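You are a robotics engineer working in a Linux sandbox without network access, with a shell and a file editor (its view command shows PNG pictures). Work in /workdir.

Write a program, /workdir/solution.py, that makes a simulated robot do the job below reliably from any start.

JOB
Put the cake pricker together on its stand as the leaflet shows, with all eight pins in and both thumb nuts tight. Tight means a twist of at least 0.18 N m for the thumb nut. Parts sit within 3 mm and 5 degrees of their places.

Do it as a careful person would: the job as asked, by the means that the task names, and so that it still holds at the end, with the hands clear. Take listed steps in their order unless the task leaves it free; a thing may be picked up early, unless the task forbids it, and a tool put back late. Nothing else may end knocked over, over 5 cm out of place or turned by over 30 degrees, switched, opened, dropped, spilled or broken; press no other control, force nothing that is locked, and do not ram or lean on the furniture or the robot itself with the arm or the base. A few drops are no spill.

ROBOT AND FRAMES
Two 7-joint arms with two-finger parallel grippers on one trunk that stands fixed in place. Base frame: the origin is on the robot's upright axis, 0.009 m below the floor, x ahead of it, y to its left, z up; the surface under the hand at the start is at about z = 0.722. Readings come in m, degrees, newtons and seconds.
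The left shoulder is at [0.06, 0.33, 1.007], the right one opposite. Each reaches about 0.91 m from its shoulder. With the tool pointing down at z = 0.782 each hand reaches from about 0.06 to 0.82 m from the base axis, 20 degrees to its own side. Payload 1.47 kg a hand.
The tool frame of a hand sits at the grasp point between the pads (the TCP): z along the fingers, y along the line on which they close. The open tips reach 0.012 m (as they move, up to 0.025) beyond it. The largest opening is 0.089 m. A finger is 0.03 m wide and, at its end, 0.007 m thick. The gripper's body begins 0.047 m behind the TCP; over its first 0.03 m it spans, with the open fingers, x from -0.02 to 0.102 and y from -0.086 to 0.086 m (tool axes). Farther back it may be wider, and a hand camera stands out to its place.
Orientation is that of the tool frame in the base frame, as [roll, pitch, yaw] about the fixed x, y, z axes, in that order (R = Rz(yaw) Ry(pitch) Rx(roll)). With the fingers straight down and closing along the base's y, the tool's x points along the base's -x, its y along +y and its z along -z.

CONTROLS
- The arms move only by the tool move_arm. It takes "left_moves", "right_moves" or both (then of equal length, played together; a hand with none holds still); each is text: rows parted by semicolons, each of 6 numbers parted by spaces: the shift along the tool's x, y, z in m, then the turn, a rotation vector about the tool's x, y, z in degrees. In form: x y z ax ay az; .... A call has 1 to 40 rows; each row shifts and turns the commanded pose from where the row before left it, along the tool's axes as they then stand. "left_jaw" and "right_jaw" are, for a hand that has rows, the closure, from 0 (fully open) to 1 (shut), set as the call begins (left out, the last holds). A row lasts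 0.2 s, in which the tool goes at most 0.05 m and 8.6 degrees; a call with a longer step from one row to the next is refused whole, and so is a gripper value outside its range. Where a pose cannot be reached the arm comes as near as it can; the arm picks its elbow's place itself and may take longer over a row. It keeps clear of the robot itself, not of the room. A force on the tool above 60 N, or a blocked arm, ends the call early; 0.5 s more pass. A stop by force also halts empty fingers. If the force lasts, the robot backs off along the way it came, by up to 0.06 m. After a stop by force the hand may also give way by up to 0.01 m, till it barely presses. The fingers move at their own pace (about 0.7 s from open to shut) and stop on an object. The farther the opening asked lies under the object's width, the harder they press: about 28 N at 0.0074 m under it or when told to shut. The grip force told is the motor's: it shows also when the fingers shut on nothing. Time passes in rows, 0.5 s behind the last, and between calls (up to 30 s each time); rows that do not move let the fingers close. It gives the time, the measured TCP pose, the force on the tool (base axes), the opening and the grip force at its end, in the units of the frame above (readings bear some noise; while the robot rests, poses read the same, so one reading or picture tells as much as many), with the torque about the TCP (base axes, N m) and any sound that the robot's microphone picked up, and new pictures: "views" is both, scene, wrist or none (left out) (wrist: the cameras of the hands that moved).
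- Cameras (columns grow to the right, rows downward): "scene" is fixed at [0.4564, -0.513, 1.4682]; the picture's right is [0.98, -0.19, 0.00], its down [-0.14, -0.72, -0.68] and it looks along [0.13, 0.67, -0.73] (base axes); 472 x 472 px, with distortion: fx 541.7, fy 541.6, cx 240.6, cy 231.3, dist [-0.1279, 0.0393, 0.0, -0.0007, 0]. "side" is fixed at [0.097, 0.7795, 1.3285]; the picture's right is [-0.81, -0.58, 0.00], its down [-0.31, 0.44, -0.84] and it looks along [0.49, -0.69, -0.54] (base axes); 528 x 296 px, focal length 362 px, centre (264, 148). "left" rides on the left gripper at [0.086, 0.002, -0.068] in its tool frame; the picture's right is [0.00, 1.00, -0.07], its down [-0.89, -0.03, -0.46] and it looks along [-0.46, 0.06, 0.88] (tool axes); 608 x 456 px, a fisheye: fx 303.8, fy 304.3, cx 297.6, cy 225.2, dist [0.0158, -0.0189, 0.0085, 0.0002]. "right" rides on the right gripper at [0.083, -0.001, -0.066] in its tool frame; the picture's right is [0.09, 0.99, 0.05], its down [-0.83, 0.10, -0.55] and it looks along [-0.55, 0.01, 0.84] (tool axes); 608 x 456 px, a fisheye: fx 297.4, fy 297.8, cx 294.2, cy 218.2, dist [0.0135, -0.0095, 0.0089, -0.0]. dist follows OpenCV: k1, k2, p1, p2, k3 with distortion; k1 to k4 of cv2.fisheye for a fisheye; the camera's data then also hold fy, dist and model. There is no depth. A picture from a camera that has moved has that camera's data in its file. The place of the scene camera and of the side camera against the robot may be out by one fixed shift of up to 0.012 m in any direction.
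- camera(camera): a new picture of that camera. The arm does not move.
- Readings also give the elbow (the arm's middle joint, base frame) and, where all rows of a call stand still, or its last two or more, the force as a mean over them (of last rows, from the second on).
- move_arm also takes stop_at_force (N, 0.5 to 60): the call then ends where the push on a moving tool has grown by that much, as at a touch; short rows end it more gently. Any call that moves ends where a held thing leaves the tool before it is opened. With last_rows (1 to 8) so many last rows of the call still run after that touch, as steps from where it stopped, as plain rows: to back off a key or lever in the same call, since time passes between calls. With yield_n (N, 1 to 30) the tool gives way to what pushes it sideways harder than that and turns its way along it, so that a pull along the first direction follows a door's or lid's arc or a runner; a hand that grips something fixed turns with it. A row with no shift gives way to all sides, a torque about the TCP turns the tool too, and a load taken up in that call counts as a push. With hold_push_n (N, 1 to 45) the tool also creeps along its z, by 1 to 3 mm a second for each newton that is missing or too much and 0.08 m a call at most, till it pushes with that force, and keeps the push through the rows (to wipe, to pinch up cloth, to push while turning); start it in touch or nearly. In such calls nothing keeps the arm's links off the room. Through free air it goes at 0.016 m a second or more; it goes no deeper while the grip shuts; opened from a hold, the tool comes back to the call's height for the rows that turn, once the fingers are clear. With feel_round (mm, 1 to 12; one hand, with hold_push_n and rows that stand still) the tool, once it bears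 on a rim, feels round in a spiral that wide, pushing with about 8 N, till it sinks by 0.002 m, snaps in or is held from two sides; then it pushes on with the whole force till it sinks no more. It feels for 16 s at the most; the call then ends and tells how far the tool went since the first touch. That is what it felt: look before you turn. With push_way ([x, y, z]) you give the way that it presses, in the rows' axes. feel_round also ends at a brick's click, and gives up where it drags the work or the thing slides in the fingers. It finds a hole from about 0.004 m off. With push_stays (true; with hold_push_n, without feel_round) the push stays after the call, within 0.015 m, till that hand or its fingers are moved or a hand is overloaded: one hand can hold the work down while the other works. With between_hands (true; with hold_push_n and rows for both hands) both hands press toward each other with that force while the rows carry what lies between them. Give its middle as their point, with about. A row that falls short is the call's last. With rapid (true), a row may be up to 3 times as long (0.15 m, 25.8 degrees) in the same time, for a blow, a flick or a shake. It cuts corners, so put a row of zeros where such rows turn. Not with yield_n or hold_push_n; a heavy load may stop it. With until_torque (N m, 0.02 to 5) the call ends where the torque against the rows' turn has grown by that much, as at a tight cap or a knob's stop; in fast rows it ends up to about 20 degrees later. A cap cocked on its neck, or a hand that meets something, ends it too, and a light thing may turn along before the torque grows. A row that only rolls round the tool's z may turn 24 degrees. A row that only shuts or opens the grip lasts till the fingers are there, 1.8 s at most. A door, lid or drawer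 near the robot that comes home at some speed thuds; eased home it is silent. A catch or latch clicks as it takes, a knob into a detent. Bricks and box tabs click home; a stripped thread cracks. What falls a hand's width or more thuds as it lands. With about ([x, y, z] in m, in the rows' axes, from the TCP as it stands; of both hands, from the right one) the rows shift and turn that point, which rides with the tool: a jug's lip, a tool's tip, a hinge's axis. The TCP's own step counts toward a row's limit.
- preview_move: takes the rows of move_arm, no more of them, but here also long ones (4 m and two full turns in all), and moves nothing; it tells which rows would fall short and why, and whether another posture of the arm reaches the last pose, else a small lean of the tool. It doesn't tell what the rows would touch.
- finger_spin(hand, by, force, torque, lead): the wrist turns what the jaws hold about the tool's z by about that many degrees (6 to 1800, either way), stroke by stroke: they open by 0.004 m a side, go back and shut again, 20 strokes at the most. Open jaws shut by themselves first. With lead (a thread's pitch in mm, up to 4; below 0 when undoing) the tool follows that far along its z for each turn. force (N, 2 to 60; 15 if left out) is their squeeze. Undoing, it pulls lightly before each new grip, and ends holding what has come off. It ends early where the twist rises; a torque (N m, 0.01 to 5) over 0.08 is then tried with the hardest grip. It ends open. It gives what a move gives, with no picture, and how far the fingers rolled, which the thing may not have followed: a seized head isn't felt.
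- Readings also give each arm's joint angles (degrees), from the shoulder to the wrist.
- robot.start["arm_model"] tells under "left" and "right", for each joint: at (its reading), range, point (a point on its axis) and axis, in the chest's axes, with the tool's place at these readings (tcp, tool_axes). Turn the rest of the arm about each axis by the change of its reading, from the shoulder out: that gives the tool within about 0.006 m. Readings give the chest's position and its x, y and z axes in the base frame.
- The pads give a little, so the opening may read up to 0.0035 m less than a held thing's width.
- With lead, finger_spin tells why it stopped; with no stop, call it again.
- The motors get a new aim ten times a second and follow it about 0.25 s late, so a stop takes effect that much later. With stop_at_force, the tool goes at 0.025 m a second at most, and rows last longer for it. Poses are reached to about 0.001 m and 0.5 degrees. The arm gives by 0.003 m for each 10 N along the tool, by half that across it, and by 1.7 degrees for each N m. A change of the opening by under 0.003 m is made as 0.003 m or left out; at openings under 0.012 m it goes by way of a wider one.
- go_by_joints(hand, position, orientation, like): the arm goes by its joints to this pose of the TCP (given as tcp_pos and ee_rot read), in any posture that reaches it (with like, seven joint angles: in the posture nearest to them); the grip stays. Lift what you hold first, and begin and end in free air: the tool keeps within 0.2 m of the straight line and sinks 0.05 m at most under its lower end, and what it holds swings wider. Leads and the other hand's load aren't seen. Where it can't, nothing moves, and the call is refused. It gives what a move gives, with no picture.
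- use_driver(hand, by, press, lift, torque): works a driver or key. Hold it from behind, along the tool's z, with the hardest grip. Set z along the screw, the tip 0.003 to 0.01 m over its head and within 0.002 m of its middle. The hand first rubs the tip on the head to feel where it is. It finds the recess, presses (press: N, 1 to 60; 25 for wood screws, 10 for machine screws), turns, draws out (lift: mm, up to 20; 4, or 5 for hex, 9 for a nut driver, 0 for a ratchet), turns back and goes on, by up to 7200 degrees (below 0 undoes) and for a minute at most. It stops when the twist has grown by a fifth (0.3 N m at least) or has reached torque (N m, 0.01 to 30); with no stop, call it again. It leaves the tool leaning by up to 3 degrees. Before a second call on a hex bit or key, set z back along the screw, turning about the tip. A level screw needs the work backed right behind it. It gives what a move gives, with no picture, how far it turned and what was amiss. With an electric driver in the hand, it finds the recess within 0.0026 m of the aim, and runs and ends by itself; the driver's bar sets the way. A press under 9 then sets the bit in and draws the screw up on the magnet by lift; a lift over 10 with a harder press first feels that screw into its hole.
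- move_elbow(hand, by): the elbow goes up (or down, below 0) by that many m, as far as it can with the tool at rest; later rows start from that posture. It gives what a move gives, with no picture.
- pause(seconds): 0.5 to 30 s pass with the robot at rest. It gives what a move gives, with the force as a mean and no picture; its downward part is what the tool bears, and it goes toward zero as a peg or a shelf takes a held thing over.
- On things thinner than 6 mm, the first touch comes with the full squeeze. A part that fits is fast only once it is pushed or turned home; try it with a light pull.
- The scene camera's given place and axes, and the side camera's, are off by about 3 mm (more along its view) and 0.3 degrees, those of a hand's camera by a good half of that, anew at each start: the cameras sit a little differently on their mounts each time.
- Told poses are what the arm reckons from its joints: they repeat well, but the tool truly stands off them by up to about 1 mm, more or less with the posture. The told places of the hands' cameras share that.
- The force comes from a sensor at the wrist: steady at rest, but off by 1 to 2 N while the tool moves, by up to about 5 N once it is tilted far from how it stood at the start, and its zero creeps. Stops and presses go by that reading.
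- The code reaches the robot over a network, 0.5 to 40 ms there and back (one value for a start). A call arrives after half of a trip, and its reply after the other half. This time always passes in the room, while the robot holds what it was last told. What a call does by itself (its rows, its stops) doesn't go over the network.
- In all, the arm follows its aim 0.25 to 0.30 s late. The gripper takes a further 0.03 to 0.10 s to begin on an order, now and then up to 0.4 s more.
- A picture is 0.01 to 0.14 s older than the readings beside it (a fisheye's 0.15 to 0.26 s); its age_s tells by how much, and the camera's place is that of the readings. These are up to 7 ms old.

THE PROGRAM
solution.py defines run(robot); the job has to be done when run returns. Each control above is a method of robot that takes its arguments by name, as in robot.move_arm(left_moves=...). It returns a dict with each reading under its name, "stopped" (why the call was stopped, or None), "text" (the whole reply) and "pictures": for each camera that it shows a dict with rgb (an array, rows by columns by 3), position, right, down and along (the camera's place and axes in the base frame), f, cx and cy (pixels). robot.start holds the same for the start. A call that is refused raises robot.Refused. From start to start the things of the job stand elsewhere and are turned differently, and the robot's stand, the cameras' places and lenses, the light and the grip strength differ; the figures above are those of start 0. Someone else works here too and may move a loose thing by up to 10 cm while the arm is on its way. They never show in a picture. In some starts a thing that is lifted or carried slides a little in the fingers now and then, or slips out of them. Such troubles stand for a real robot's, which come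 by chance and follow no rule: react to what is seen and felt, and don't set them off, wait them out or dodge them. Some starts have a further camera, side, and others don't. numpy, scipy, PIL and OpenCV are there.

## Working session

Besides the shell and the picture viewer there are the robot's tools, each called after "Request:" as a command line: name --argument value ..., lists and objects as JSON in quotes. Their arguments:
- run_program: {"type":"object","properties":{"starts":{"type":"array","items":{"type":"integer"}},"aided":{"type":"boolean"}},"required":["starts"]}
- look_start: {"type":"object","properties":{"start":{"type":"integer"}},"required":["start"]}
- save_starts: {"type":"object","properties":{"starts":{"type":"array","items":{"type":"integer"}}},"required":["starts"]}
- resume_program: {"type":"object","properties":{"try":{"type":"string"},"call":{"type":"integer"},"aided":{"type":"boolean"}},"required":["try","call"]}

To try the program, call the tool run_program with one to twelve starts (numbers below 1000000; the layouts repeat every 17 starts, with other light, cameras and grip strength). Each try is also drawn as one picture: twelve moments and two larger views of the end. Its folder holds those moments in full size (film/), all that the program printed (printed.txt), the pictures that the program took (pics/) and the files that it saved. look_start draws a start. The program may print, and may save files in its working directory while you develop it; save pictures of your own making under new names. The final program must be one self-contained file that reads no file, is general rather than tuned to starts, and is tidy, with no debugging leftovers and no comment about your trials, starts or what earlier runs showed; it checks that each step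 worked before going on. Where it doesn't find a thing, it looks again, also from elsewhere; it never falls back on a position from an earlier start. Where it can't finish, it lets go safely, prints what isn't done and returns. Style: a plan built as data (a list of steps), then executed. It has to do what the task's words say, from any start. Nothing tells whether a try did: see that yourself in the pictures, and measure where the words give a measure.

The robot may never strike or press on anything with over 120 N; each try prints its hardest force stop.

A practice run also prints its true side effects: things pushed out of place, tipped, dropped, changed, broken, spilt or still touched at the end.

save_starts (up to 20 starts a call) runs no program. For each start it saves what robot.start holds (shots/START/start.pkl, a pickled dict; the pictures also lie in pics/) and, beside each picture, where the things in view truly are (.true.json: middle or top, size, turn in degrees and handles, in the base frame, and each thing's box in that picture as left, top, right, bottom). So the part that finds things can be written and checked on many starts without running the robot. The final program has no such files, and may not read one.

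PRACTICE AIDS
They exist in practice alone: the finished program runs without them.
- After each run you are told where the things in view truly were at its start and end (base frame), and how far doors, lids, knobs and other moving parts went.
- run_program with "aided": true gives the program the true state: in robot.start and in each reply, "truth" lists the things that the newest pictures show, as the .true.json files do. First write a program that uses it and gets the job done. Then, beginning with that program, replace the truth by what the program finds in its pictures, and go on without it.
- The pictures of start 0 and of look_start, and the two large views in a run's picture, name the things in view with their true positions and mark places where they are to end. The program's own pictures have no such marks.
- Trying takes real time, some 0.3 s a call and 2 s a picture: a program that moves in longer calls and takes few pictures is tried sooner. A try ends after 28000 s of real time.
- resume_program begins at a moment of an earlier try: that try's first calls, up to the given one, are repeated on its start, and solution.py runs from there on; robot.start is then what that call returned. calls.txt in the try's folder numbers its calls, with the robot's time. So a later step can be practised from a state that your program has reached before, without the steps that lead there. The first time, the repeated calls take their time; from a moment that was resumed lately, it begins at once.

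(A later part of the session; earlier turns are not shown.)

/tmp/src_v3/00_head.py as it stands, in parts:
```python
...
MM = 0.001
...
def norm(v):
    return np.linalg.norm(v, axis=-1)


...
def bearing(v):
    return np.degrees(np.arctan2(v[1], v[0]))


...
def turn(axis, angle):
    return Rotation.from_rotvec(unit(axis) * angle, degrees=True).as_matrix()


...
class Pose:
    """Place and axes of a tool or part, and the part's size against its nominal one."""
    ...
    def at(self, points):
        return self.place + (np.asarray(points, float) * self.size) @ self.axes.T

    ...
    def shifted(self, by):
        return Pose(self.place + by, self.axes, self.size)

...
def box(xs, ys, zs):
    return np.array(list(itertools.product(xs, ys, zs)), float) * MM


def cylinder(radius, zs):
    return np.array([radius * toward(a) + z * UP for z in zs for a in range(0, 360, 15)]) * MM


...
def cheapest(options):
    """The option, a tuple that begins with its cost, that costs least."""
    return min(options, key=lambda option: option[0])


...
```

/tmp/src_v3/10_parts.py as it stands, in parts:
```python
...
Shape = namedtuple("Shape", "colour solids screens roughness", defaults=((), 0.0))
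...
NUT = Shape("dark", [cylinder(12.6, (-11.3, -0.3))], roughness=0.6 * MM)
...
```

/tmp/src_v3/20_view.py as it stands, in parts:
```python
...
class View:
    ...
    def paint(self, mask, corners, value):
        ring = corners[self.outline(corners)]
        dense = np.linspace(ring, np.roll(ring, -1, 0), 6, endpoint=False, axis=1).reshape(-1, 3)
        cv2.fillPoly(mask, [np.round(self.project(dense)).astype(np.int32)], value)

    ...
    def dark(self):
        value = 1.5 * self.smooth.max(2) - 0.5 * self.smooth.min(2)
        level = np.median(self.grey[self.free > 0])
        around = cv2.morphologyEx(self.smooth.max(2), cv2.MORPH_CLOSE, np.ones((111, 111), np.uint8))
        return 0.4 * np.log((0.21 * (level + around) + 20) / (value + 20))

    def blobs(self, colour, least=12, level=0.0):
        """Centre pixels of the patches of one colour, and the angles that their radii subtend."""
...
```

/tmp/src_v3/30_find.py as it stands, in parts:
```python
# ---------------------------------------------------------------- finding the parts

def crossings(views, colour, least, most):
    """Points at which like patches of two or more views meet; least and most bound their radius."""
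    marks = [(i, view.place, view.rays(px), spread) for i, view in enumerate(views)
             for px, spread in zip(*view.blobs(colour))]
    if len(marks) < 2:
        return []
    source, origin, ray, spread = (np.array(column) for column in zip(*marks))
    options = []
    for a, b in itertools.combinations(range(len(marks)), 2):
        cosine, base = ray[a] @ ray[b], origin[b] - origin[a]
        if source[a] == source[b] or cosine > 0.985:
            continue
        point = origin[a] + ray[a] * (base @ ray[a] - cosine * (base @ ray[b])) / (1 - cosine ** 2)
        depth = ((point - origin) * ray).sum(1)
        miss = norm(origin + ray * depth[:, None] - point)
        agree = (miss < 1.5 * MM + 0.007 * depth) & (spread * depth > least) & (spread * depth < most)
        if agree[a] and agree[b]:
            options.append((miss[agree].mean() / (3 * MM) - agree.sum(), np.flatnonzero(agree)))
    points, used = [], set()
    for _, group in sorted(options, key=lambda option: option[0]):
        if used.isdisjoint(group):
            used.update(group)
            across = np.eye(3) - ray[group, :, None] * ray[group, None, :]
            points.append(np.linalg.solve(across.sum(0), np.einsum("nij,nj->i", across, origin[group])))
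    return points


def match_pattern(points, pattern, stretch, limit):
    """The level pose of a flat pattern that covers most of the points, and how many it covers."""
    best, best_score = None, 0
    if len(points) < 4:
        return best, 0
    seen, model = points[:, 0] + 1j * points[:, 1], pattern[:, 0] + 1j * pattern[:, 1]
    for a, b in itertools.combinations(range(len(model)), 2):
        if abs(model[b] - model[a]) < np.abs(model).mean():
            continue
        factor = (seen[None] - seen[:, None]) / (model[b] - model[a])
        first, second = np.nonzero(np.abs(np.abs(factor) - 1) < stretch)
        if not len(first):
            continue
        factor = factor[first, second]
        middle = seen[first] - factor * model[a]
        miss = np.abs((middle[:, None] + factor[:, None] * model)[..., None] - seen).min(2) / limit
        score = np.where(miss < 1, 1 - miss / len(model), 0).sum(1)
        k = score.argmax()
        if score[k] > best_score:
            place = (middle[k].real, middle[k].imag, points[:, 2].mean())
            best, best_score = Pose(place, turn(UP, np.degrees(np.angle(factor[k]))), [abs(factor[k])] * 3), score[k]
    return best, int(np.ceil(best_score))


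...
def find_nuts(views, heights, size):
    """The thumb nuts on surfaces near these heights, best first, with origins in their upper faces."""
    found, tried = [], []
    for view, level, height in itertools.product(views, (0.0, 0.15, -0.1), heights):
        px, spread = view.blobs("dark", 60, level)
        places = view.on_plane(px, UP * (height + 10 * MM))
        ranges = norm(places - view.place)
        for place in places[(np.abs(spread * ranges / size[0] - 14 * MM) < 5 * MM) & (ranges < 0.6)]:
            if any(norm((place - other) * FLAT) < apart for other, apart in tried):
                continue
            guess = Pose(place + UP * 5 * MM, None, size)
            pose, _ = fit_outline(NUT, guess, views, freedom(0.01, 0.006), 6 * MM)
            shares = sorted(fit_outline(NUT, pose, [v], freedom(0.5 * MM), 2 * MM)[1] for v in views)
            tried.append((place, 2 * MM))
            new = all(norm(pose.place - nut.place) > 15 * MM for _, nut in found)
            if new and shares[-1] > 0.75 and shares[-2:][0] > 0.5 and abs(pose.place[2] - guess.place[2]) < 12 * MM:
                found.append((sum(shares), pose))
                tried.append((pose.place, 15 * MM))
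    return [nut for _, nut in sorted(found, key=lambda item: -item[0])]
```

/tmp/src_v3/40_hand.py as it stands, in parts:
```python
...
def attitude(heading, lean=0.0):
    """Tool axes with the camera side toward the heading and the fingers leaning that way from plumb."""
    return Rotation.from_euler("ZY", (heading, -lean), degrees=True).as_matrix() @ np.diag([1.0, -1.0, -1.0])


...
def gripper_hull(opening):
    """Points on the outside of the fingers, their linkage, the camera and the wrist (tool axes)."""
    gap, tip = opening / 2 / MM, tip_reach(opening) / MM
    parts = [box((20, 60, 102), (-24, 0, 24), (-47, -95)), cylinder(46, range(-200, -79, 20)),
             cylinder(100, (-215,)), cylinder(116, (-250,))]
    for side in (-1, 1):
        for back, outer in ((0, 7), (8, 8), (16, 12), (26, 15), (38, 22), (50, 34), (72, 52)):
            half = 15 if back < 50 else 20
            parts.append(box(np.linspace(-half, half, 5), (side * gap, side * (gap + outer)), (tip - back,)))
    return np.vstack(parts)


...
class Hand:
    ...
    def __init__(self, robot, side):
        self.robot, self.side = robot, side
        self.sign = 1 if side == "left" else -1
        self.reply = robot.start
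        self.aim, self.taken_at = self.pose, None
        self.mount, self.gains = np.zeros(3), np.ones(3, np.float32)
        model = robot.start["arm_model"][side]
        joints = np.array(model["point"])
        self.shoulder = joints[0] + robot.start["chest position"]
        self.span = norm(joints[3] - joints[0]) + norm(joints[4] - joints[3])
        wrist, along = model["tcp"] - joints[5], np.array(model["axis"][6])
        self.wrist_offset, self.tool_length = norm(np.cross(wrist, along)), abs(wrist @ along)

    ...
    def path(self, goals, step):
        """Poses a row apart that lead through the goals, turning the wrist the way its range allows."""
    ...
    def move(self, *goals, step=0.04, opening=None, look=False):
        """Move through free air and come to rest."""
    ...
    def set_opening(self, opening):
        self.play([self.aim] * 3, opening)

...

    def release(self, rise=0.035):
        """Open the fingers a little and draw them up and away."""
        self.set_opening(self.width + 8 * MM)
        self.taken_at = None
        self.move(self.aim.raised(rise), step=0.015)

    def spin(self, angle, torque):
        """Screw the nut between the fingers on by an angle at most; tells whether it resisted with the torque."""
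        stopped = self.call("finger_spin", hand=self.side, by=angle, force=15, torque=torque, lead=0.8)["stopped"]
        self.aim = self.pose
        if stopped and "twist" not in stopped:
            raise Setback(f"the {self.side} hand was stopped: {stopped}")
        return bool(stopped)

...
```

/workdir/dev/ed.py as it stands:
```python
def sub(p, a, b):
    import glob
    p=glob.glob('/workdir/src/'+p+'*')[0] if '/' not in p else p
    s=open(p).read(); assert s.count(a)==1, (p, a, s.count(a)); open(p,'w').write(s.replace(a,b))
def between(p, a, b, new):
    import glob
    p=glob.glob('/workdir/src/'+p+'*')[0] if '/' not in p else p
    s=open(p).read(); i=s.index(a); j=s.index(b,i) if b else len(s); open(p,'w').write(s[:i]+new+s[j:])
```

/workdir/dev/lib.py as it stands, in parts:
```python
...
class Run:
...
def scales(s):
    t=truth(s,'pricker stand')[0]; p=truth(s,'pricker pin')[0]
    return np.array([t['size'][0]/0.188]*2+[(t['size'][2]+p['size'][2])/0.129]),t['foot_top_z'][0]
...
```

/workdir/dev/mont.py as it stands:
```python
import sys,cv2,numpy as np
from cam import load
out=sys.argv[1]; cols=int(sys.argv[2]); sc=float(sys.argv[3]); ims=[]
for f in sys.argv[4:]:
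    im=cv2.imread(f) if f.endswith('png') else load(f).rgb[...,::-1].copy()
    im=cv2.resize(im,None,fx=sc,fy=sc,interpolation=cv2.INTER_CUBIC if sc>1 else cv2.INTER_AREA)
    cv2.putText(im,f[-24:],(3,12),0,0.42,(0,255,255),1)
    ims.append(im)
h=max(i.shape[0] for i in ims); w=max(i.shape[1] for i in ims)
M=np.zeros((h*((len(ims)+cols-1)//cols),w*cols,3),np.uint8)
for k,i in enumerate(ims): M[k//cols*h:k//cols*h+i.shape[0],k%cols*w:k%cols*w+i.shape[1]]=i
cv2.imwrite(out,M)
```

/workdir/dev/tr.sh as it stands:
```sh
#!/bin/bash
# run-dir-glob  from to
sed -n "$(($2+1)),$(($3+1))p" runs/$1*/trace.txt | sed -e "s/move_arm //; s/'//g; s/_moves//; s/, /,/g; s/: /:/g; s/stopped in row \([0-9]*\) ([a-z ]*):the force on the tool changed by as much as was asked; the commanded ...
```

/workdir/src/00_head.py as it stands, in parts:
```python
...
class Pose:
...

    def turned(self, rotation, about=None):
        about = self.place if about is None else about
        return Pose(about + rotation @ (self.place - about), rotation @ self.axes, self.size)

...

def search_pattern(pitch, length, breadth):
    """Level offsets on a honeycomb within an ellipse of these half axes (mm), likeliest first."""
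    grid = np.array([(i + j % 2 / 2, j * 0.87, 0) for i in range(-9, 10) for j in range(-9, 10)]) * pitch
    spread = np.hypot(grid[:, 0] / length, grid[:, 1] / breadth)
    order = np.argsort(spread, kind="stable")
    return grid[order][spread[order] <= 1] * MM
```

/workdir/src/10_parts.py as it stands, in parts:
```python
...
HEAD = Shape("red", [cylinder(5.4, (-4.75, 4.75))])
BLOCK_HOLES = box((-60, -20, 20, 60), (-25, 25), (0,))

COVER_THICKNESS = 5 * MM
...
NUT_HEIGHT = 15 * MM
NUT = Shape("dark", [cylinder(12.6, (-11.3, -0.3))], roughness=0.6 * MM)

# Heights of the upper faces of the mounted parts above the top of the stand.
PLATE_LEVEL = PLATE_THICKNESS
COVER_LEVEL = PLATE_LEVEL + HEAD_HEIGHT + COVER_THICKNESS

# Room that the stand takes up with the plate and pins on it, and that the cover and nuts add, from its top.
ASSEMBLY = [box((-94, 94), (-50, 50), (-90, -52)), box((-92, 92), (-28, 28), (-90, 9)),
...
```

```bash
cd /workdir; for s in 18 20 22 24 25 26 27 28; do echo "== $s"; cut -c1-150 runs/029_start$s/printed.txt | grep -v "^   (call" | uniq -c | head -12; tail -1 runs/029_start$s/calls.txt | cut -c1-60; done; cat dev/t2.sh
```

```text
== 18
      1 Could not put pin 1 into the front row: the left hand was stopped: stopped in row 9 (left hand): the held thing left the tool; the commanded pose is n
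      1 Thumb nut 1 holds against a twist of 0.2 N m.
      1 Thumb nut 2 holds against a twist of 0.25 N m.
      1 The cake pricker is put together.
282 992.6 s move_elbow
== 20
      1 Could not put pin 1 into the back row: the left hand was stopped: stopped in row 9 (left hand): the held thing left the tool; the commanded pose is no
      3 Could not put pin 1 into the back row: the left hand did not reach its pose.
      4 Could not put pin 2 into the back row: the left hand did not reach its pose.
      4 Could not put pin 3 into the back row: the left hand did not reach its pose.
      4 Could not put pin 4 into the back row: the left hand did not reach its pose.
      4 Could not put pin 1 into the front row: the left hand did not reach its pose.
      4 Could not put pin 2 into the front row: the left hand did not reach its pose.
      2 Could not put pin 3 into the front row: the left hand did not reach its pose.
      1 Could not put pin 3 into the front row: the pin is not where it was.
      1 Could not put pin 3 into the front row: the left hand did not reach its pose.
      6 Could not put pin 4 into the front row: the left hand did not reach its pose.
      1 Not done: put pin 4 into the front row; put the cover on the pins; screw on thumb nut 1; screw on thumb nut 2; tighten thumb nut 1; tighten thumb nut 
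1013 3033.9 s move_elbow
== 22
      1 Could not put the pin plate on the stand: the left hand was stopped: stopped in row 11 (left hand): the held thing left the tool; the commanded pose i
      1 Could not screw on thumb nut 1: the left hand was stopped: stopped in row 4 (left hand): the held thing left the tool; the commanded pose is now the m
      1 Could not screw on thumb nut 1: the thumb nut met nothing where the stud should be.
      1 Could not screw on thumb nut 1: the thumb nut does not catch the thread.
      1 Could not screw on thumb nut 1: the thumb nut met nothing where the stud should be.
      1 Could not screw on thumb nut 1: the left hand did not reach its pose.
      1 Could not screw on thumb nut 1: the thumb nut does not catch the thread.
      1 Not done: screw on thumb nut 1; screw on thumb nut 2; tighten thumb nut 1; tighten thumb nut 2; take the hands clear; UNDO; UNDO.
863 1766.6 s move_elbow
== 24
      1 Thumb nut 1 holds against a twist of 0.2 N m.
      1 Thumb nut 2 holds against a twist of 0.25 N m.
      1 The cake pricker is put together.
256 924.7 s move_elbow
== 25
      1 Could not put pin 4 into the front row: the pin is not where it was.
      5 Could not put pin 4 into the front row: no pin is to be seen within reach.
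      1 Not done: put pin 4 into the front row; put the cover on the pins; screw on thumb nut 1; screw on thumb nut 2; tighten thumb nut 1; tighten thumb nut 
275 720.7 s move_elbow
== 26
      1 Could not put pin 2 into the back row: the pin is not where it was.
      3 Could not put pin 3 into the back row: the right hand did not reach its pose.
      1 Thumb nut 1 holds against a twist of 0.25 N m.
      1 Thumb nut 2 holds against a twist of 0.2 N m.
      1 The cake pricker is put together.
495 1665.1 s move_elbow
== 27
      1 Could not put the cover on the pins: the left hand was stopped: stopped in row 6 (left hand): the held thing left the tool; the commanded pose is now 
      2 Could not tighten thumb nut 1: the thumb nut still turns under 0.2 N m.
      1 Thumb nut 1 holds against a twist of 0.25 N m.
      1 Thumb nut 2 holds against a twist of 0.2 N m.
      1 The cake pricker is put together.
375 1157.9 s move_elbow
== 28
      1 Could not put pin 2 into the front row: the pin does not sit in its hole.
      1 Could not put pin 2 into the front row: the left hand was stopped: stopped in row 4 (left hand): the force on the tool passed its limit at 60 N (the r
      1 Could not put pin 2 into the front row: the left hand did not reach its pose.
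      1 Could not put pin 2 into the front row: the right hand did not reach its pose.
      2 Could not put pin 3 into the front row: the left hand did not reach its pose.
      2 Could not put pin 3 into the front row: the right hand did not reach its pose.
      2 Could not put pin 4 into the front row: the left hand did not reach its pose.
      3 Could not put pin 4 into the front row: the right hand did not reach its pose.
      1 Could not put pin 4 into the front row: the left hand did not reach its pose.
      1 Not done: put pin 4 into the front row; put the cover on the pins; screw on thumb nut 1; screw on thumb nut 2; tighten thumb nut 1; tighten thumb nut 
514 1407.0 s move_elbow
#!/bin/bash
# compact trace: no joints
dev/tr.sh $1 $2 $3 600 | sed -E 's/ \[-?[0-9]+,-?[0-9]+,-?[0-9]+,-?[0-9]+,-?[0-9]+,-?[0-9]+,-?[0-9]+\]//; s/ \["TOUCH[0-9]*"\]//' | cut -c1-${4:-200}
```

View /workdir/start0/pics/000_scene.png

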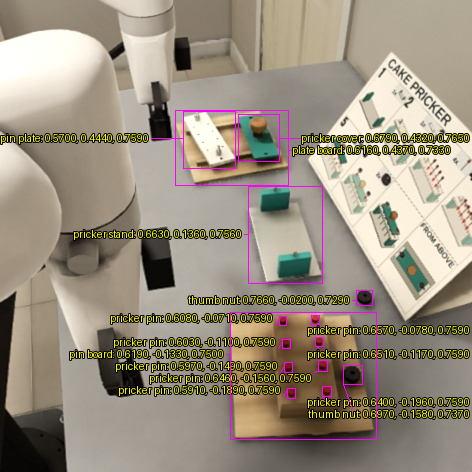

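```bash
cd /workdir; grep -v stock runs/029_start25/notes.txt | sed -n '/STEP 8/,$p' | cut -c1-140 | head -30; grep stock runs/029_start25/notes.txt | cut -c1-330 | sed -n '1p;3p'; cat dev/zoom.py; ls runs/029_start25/pics | head -12
```

```text
101 STEP 8 put pin 3 into the front row
101    grasp c7 [ 685.3 -113.2  817.1] y0.00 t0.0 right h19 l8
102    draw_pin  [ 685.9 -112.7  817.1] y0.00 t0.0 d [0.6 0.5 0. ] q1.00
107    track_stand plate [630.3 155.5 818.6] y95.16 t0.0 d [-0.4 -0.1  0. ] q1.00
113    track_stand plate [630.4 156.  818.9] y95.16 t0.0 d [0.1 0.5 0.3] q1.00
113 STEP 9 put pin 4 into the front row
113    grasp c4 [ 622.7 -171.6  814.7] y0.00 t0.0 right h16 l4
114    draw_pin  [ 622.7 -171.6  814.7] y0.00 t0.0 d [0. 0. 0.] q0.00
114 FAILED put pin 4 into the front row
124    track_stand plate [631.3 154.5 819.8] y95.02 t0.0 d [ 0.9 -1.6  0.9] q1.00
132    track_stand plate [631.4 154.7 820.6] y95.02 t0.0 d [0.1 0.2 0.7] q1.00
135    shaft [ 623.5 -282.   759.4] h105.0 s-4.8 q0.804
135    shaft [ 623.5 -282.   759.4] h105.0 s-4.8 q0.804
135    grasp c61 [ 623.5 -282.   759.4] y-75.00 t85.2 right h105 l48
135    grasp c4 [ 623.5 -282.   759.4] y-75.00 t85.2 right h-75 l0
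137    pick_up  [ 623.8 -282.1  758.7] y-75.00 t85.2 d [ 0.3 -0.2 -0.7] q1.00
137    pick_up  [ 623.9 -282.   758.7] y-75.00 t85.2 d [0.1 0.1 0. ] q1.00
139    pick_up  [ 624.  -282.4  759.1] y-75.00 t85.2 d [ 0.1 -0.3  0. ] q1.00
152    grasp cinf
152 FAILED put pin 4 into the front row
160    track_stand plate [631.3 154.9 820.3] y95.13 t0.0 d [-0.1  0.2 -0.2] q1.00
163    shaft [533.4 139.  758.3] h-9.0 s-4.8 q0.455
163    shaft [533.4 139.  758.3] h-9.0 s-4.8 q0.455
163    grasp c61 [533.4 139.  758.3] y171.00 t85.2 right h351 l48
163    grasp c5 [533.4 139.  758.3] y171.00 t85.2 right h171 l0
167    pick_up  [532.  139.1 760.2] y171.00 t85.2 d [-1.4  0.1  2. ] q1.00
167    pick_up  [532.2 139.2 760.2] y171.00 t85.2 d [0.2 0.1 0. ] q1.00
169    pick_up  [533.2 139.1 758.9] y171.00 t85.2 d [ 1.  -0.1  0. ] q1.00
182    grasp cinf
182 FAILED put pin 4 into the front row
11 stock True [0.971 0.971 0.993] table 0.7548 [631.7 155.6 812.4] y94.94 t0.0 ['[564.1 423.2 783.8] y165.44 t0.3', '[680.4 501.6 782.5] y130.45 t4.1'] 8 [] ['[ 898.  -168.6  768.5] y0.00 t0.0', '[719.5 208.  769.5] y0.00 t0.0']
132 stock True [0.971 0.971 0.993] table 0.7548 [631.4 154.7 812.6] y95.02 t0.0 ['[680.7 500.8 783.4] y130.40 t3.8'] 0 [[624.0, -283.0, 764.0]] ['[ 897.8 -169.1  769.2] y0.00 t0.0', '[719.6 207.3 769.4] y0.00 t0.0']
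import sys; sys.path.insert(0,'/workdir/dev')
from lib import *
# out cols size  run:call,x,y,z(mm),half(px) ...
out,cols,S=sys.argv[1],int(sys.argv[2]),int(sys.argv[3]); ims=[]; last=None
for a in sys.argv[4:]:
    f,x,y,z,h=a.split(','); h=int(h); n,calls=f.split(':')
    if n!=last: R=Run(n); last=n
    for i in calls.split('+'):
        v=R.view(int(i)); c=v.project(np.array([x,y,z],float)*MM).astype(int)
        im=cv2.copyMakeBorder(np.clip(v.rgb[...,::-1],0,255).astype(np.uint8),h,h,h,h,0)[c[1]:c[1]+2*h,c[0]:c[0]+2*h]
        im=cv2.resize(im,(S,S),interpolation=cv2.INTER_CUBIC); cv2.putText(im,f'{n}:{i}',(3,14),0,0.5,(0,255,255),1); ims.append(im)
while len(ims)%cols: ims.append(ims[0]*0)
cv2.imwrite(out,np.vstack([np.hstack(ims[j:j+cols]) for j in range(0,len(ims),cols)]))
000_left.json
000_left.png
000_right.json
000_right.png
000_scene.json
000_scene.png
000_side.json
000_side.png
007_right.json
007_right.png
008_right.json
008_right.png
```

```bash
cd /workdir; dev/t2.sh 029_start25 141 152 190; python3 dev/mont.py /tmp/m.png 3 0.6 29_25:150 29_25:151 29_25:152
```

```text
141 {right:3,right_jaw:1.0} 346.3 [0.6238,-0.2826,0.7803] [-180.0,-0.3,-75.0] [0.0,0.1,0.0] [-0.02,0.01,0.0] 0.0104 27.9  
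142 {right:7} 348.2 [0.6242,-0.2828,0.8394] [-180.0,-0.3,-75.0] [-0.1,-0.1,-0.1] [0.01,0.0,0.0] 0.0104 28.2  
143 {right:40} 356.9 [0.5008,0.143,0.7996] [-179.9,0.1,172.0] [0.2,-0.2,-0.2] [0.02,0.05,0.0] 0.0104 27.6  
144 {right:2} 357.8 [0.5007,0.1433,0.8002] [-179.9,0.1,172.0] [-0.1,-0.2,0.2] [0.02,-0.01,-0.01] 0.0104 27.7  
145 {right:15,saf:2.5} 361.0 [0.5013,0.1434,0.7801] [-179.9,0.1,172.0] [0.5,0.0,0.8] [-0.01,0.06,0.0] 0.0104 27.6 TOUCH13
146 {right:3,right_jaw:0.793} 362.4 [0.5013,0.1434,0.7801] [-179.9,0.1,172.0] [0.3,-0.1,0.5] [0.01,0.05,-0.01] 0.0185 0.1  
147 {right:5} 363.9 [0.5005,0.1436,0.8151] [-179.9,0.1,172.0] [0.0,-0.1,0.1] [0.01,0.01,0.0] 0.0185 0.0  
148 {right:33} 371.0 [0.3995,-0.5597,1.0352] [-179.9,0.0,-34.0] [-0.1,0.0,0.1] [0.0,0.0,0.0] 0.0185 0.1  
149 move_elbow {hand:right,by:0.3} 371.8 [0.3994,-0.5599,1.0352] [-179.9,0.0,-34.0] [-0.1,-0.1,0.2] [0.0,0.0,0.0] 0.0185 0.1  [right hand out of reach,approached as far as the arm can:row 1]
150 {left:21,left_jaw:0.0,V} 376.6 [0.4837,0.1513,0.924] [179.7,0.1,-97.8] [0.3,-0.1,-0.1] [-0.01,0.06,-0.01] 0.0889 0.0  
151 {left:12,V} 379.5 [0.4837,0.1512,0.9241] [179.7,0.1,-22.7] [0.3,0.0,0.0] [-0.01,0.04,-0.02] 0.0889 0.0  
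152 {left:12,V} 382.4 [0.4839,0.1503,0.9241] [-179.9,0.0,52.2] [0.6,0.1,-0.1] [-0.03,0.1,-0.01] 0.0889 0.1  
```

View /tmp/m.png

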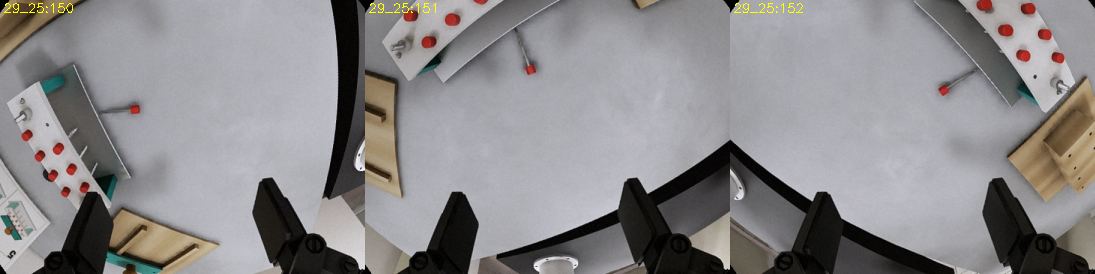

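```bash
cd /workdir; for r in 029_start18 029_start26; do echo $r; grep -E "shaft|pick_up|FAILED" runs/$r/notes.txt | grep -v " t0.0 " | awk '!s[$1 $2]++' | cut -c1-100 | head -16; done; grep -l "t85" runs/0[12]*/notes.txt
```

```text
029_start18
78 FAILED put pin 1 into the front row
90    shaft [579.8   1.4 705.4] h-132.0 s-4.8 q0.738
92    pick_up  [579.9   1.4 705.1] y48.00 t85.2 d [ 0.1  0.  -0.3] q0.94
94    pick_up  [580.3   1.8 703.6] y48.00 t85.2 d [0.4 0.4 0. ] q0.92
104    shaft [508.7 173.4 704.8] h33.0 s-6.8 q0.578
106    pick_up  [508.4 173.4 704.7] y-145.50 t85.2 d [-0.3  0.  -0.2] q1.00
108    pick_up  [510.1 174.5 703.5] y-145.50 t85.2 d [1.6 1.1 0. ] q1.00
029_start26
63 FAILED put pin 2 into the back row
104    shaft [ 601.6 -284.   853.1] h63.0 s-80.8 q0.497
131    shaft [ 585.2 -243.5  798.7] h64.5 s-4.8 q0.833
133 FAILED put pin 3 into the back row
168    shaft [ 585.3 -243.5  798.9] h64.5 s-4.8 q0.832
170 FAILED put pin 3 into the back row
198    shaft [ 607.  -248.6  852.7] h78.0 s-34.8 q0.525
200    pick_up  [ 607.5 -249.6  851.9] y-102.00 t85.2 d [ 0.5 -1.  -0.7] q0.98
202    pick_up  [ 607.3 -250.4  853.1] y-102.00 t85.2 d [-0.2 -0.8  0. ] q1.00
207 FAILED put pin 3 into the back row
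252    shaft [ 563.7 -280.8  799.5] h70.5 s-6.8 q0.818
254    pick_up  [ 563.5 -280.   799.4] y-109.50 t85.2 d [-0.1  0.8 -0.1] q1.00
256    pick_up  [ 563.5 -280.   799.1] y-109.50 t85.2 d [-0.  0.  0.] q1.00
269    shaft [560.9 133.  790.4] h-16.5 s-4.8 q0.346
271    pick_up  [560.7 133.1 789.6] y163.50 t85.2 d [-0.2  0.2 -0.8] q1.00
273    pick_up  [560.6 132.9 790.7] y163.50 t85.2 d [-0. -0.  0.] q1.00
runs/023_start3/notes.txt
runs/024_start3/notes.txt
runs/025_start3/notes.txt
runs/026_start4/notes.txt
runs/027_start4/notes.txt
runs/028_start4/notes.txt
runs/029_start18/notes.txt
runs/029_start20/notes.txt
runs/029_start25/notes.txt
runs/029_start26/notes.txt
runs/029_start28/notes.txt
```

```bash
cd /workdir/dev; python3 - <<'EOF'
from ed import *
# ---- geometry
sub('00','''    def turned(self, rotation, about=None):''','''    def backed(self, by):
        return self.shifted(-self.axes[:, 2] * by)

    def turned(self, rotation, about=None):''')
sub('00','''def search_pattern(''','''def distinct(points, apart):
    """The points without those that lie close to an earlier one."""
    return [point for k, point in enumerate(points) if all(norm(point - other) > apart for other in points[:k])]


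def search_pattern(''')
# ---- parts
sub('10','''BLOCK_HOLES = box((-60, -20, 20, 60), (-25, 25), (0,))
''','''SHAFT = box((0,), (0,), range(-55, 6, 10))
BLOCK = box((-75, 75), (-40, 40), (-100, -5))
BLOCK_HOLES = box((-60, -20, 20, 60), (-25, 25), (0,))
''')
sub('10','''NUT = Shape("dark", [cylinder(12.6, (-11.3, -0.3))], roughness=0.6 * MM)
''','''NUT = Shape("dark", [cylinder(12.6, (-11.3, -0.3))], roughness=0.6 * MM)
NUT_MIDDLE = np.array([0, 0, -5.8 * MM])
NUT_COLLAR = cylinder(6.5, (-15, -11))
''')
between('10','# Room that the stand takes up',None,'''# Room taken up, from the top of the stand: by its foot, plate, cheeks and studs; by a pin; by the cover; by a nut.
STAND_ROOM = [box((-94, 94), (-50, 50), (-90, -52)), box((-92, 92), (-28, 28), (-1, 9)),
              *(box((side * 77, side * 89), (-28, 28), (-90, 0)) for side in (-1, 1)),
              *(box((side * 63, side * 86), (-5, 5), (0, 33)) for side in (-1, 1))]
PIN_ROOM = [box((-6, 6), (-6, 6), (0, 19)), box((-10, 10), (-4, 4), (-40, 0))]
COVER_ROOM = [box((-81, 81), (-28, 28), (0, 23)), box((-19, 19), (-19, 19), (0, 65))]
NUT_ROOM = box((-13, 13), (-13, 13), (0, 39))


''')
# ---- finding
sub('30','def crossings(views, colour, least, most):','def crossings(views, colour, least, most, level=0.0):')
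sub('30','zip(*view.blobs(colour))]','zip(*view.blobs(colour, level=level))]')
sub('30','''def match_pattern(''','''def find_heads(views):
    return crossings(views, "red", 4.3 * MM, 8.5 * MM)


def find_lumps(views):
    """The middles of dark things of about a thumb nut's size."""
    return distinct([point for level in DARKNESS for point in crossings(views, "dark", 8 * MM, 18 * MM, level)], 0.015)


def match_pattern(''')
sub('30','''finding the parts

''','''finding the parts

DARKNESS = (0.0, 0.15, -0.1)


''')
sub('30','itertools.product(views, (0.0, 0.15, -0.1), heights)','itertools.product(views, DARKNESS, heights)')
s=open('/workdir/src/30_find.py').read()
s+='''def find_fallen_nut(views, middle, size):
    """The pose of a thumb nut that lies flat or on its rim with its middle at a point; None if it is no nut."""
    options = []
    for axes in [np.eye(3)] + [attitude(heading, 90) for heading in range(0, 360, 6)]:
        nut, shape, darkness = Pose(middle - axes @ NUT_MIDDLE, axes, size), [], []
        for view in views:
            mask = np.zeros_like(view.free)
            view.paint(mask, middle + cylinder(19, (-10, 10)), 1)
            for solid in (*NUT.solids, NUT_COLLAR):
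                view.paint(mask, nut.at(solid), 2)
            shown = mask * view.free > 0
            shape.append(mask[shown])
            darkness.append(view.dark[shown])
        options.append((-np.corrcoef(np.hstack(shape), np.hstack(darkness))[0, 1], nut))
    mismatch, nut = cheapest(options)
    return nut if mismatch < -0.7 else None


def overturned(nut):
    return nut.turned(turn(nut.axes[:, 0], 180), nut.at(NUT_MIDDLE))


'''
open('/workdir/src/30_find.py','w').write(s)
# ---- hands
between('40','    parts = [box((20, 60, 102)','    return np.vstack(parts)','''    parts = [box(np.linspace(-20, 102, 13), (-24, 0, 24), (-47, -71, -95)), cylinder(46, range(-200, -79, 20)),
             cylinder(100, (-215,)), cylinder(116, (-250,))]
    for side, back in itertools.product((-1, 1), range(0, 73, 8)):
        outer = np.interp(back, (0, 8, 16, 26, 38, 50, 72), (7, 8, 12, 15, 22, 34, 52))
        half = 15 if back < 48 else 20
        parts.append(box(np.linspace(-half, half, 5), side * np.linspace(gap, gap + outer, 2 + back // 32), (tip - back,)))
''')
between('40','    def release(self','    def spin(','''    def release(self):
        """Open the fingers a little and draw them back."""
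        self.set_opening(self.width + 8 * MM)
        self.set_down_at = None
        self.move(self.aim.backed(0.055), step=0.015)

''')
s=open('/workdir/src/40_hand.py').read().replace('taken_at','set_down_at'); open('/workdir/src/40_hand.py','w').write(s)
EOF
cd /workdir; sed -n 176,313p src/20_view.py | grep -n "def \|\"\"\"" ; cat > /tmp/n1.py <<'EOF'
import sys; sys.path.insert(0,'/workdir/dev')
from lib import *
R=Run('29_22')
idx=[i for i,(n,a,r) in enumerate(R.L) if r['pictures'] and 163<i<200]
print(idx)
vs=[R.view(i) for i in idx[:4]]
t=time.time(); L=find_lumps(vs); print(time.time()-t)
size=scales(22)[0]
for p in L:
    t=time.time(); n=find_fallen_nut(vs,p,size); print(p*1000, n and (n.tilt, bearing(n.axes[:,2])), time.time()-t)
EOF
python3 /tmp/n1.py
```

```text
7:def freedom(xy=0.05, z=0.0, tilt=0.0, yaw=0.0, wide=0.0, tall=0.0):
8:    """How far a fit may move a pose: metres, degrees and shares of its size; zero holds it."""
12:def nudged(pose, by):
17:def misfit(pose, sightings):
21:def adjust(guess, sightings, free, slack=1.0, begin=None):
22:    """Robust least squares of a pose; slack is the misfit (pixels) from which a sighting counts less."""
33:def silhouette(view, shape, pose):
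34:    """Points of a shape that lie on its outline in a view, with their pixels and outward normals."""
52:def fit_outline(shape, guess, views, free, doubt=6 * MM):
53:    """Fit a shape's outline to the views; gives the pose and the share of the outline that agrees."""
74:def point_sighting(view, points, px):
79:def pair_up(expected, seen, limit):
80:    """Indices of the expected and the seen points that are each other's nearest within a limit."""
90:def finger_edges(width):
91:    """Points on the edges that the open fingers show to their camera, with the edges' directions."""
104:def mount_error(views):
105:    """How far a hand camera truly sits from its told place (tool axes), judged by the open fingers."""
127:def colour_gains(views):
128:    """Gains that make the commonest colour of the views, the table's, grey."""
[166, 167, 168, 171, 172, 173, 174, 175, 176, 181]
0.34619736671447754
[748.26 -65.26 702.79] (np.float64(90.00000000000001), np.float64(162.0)) 0.2653231620788574
[659.72 270.59 726.8 ] None 0.23173093795776367
```

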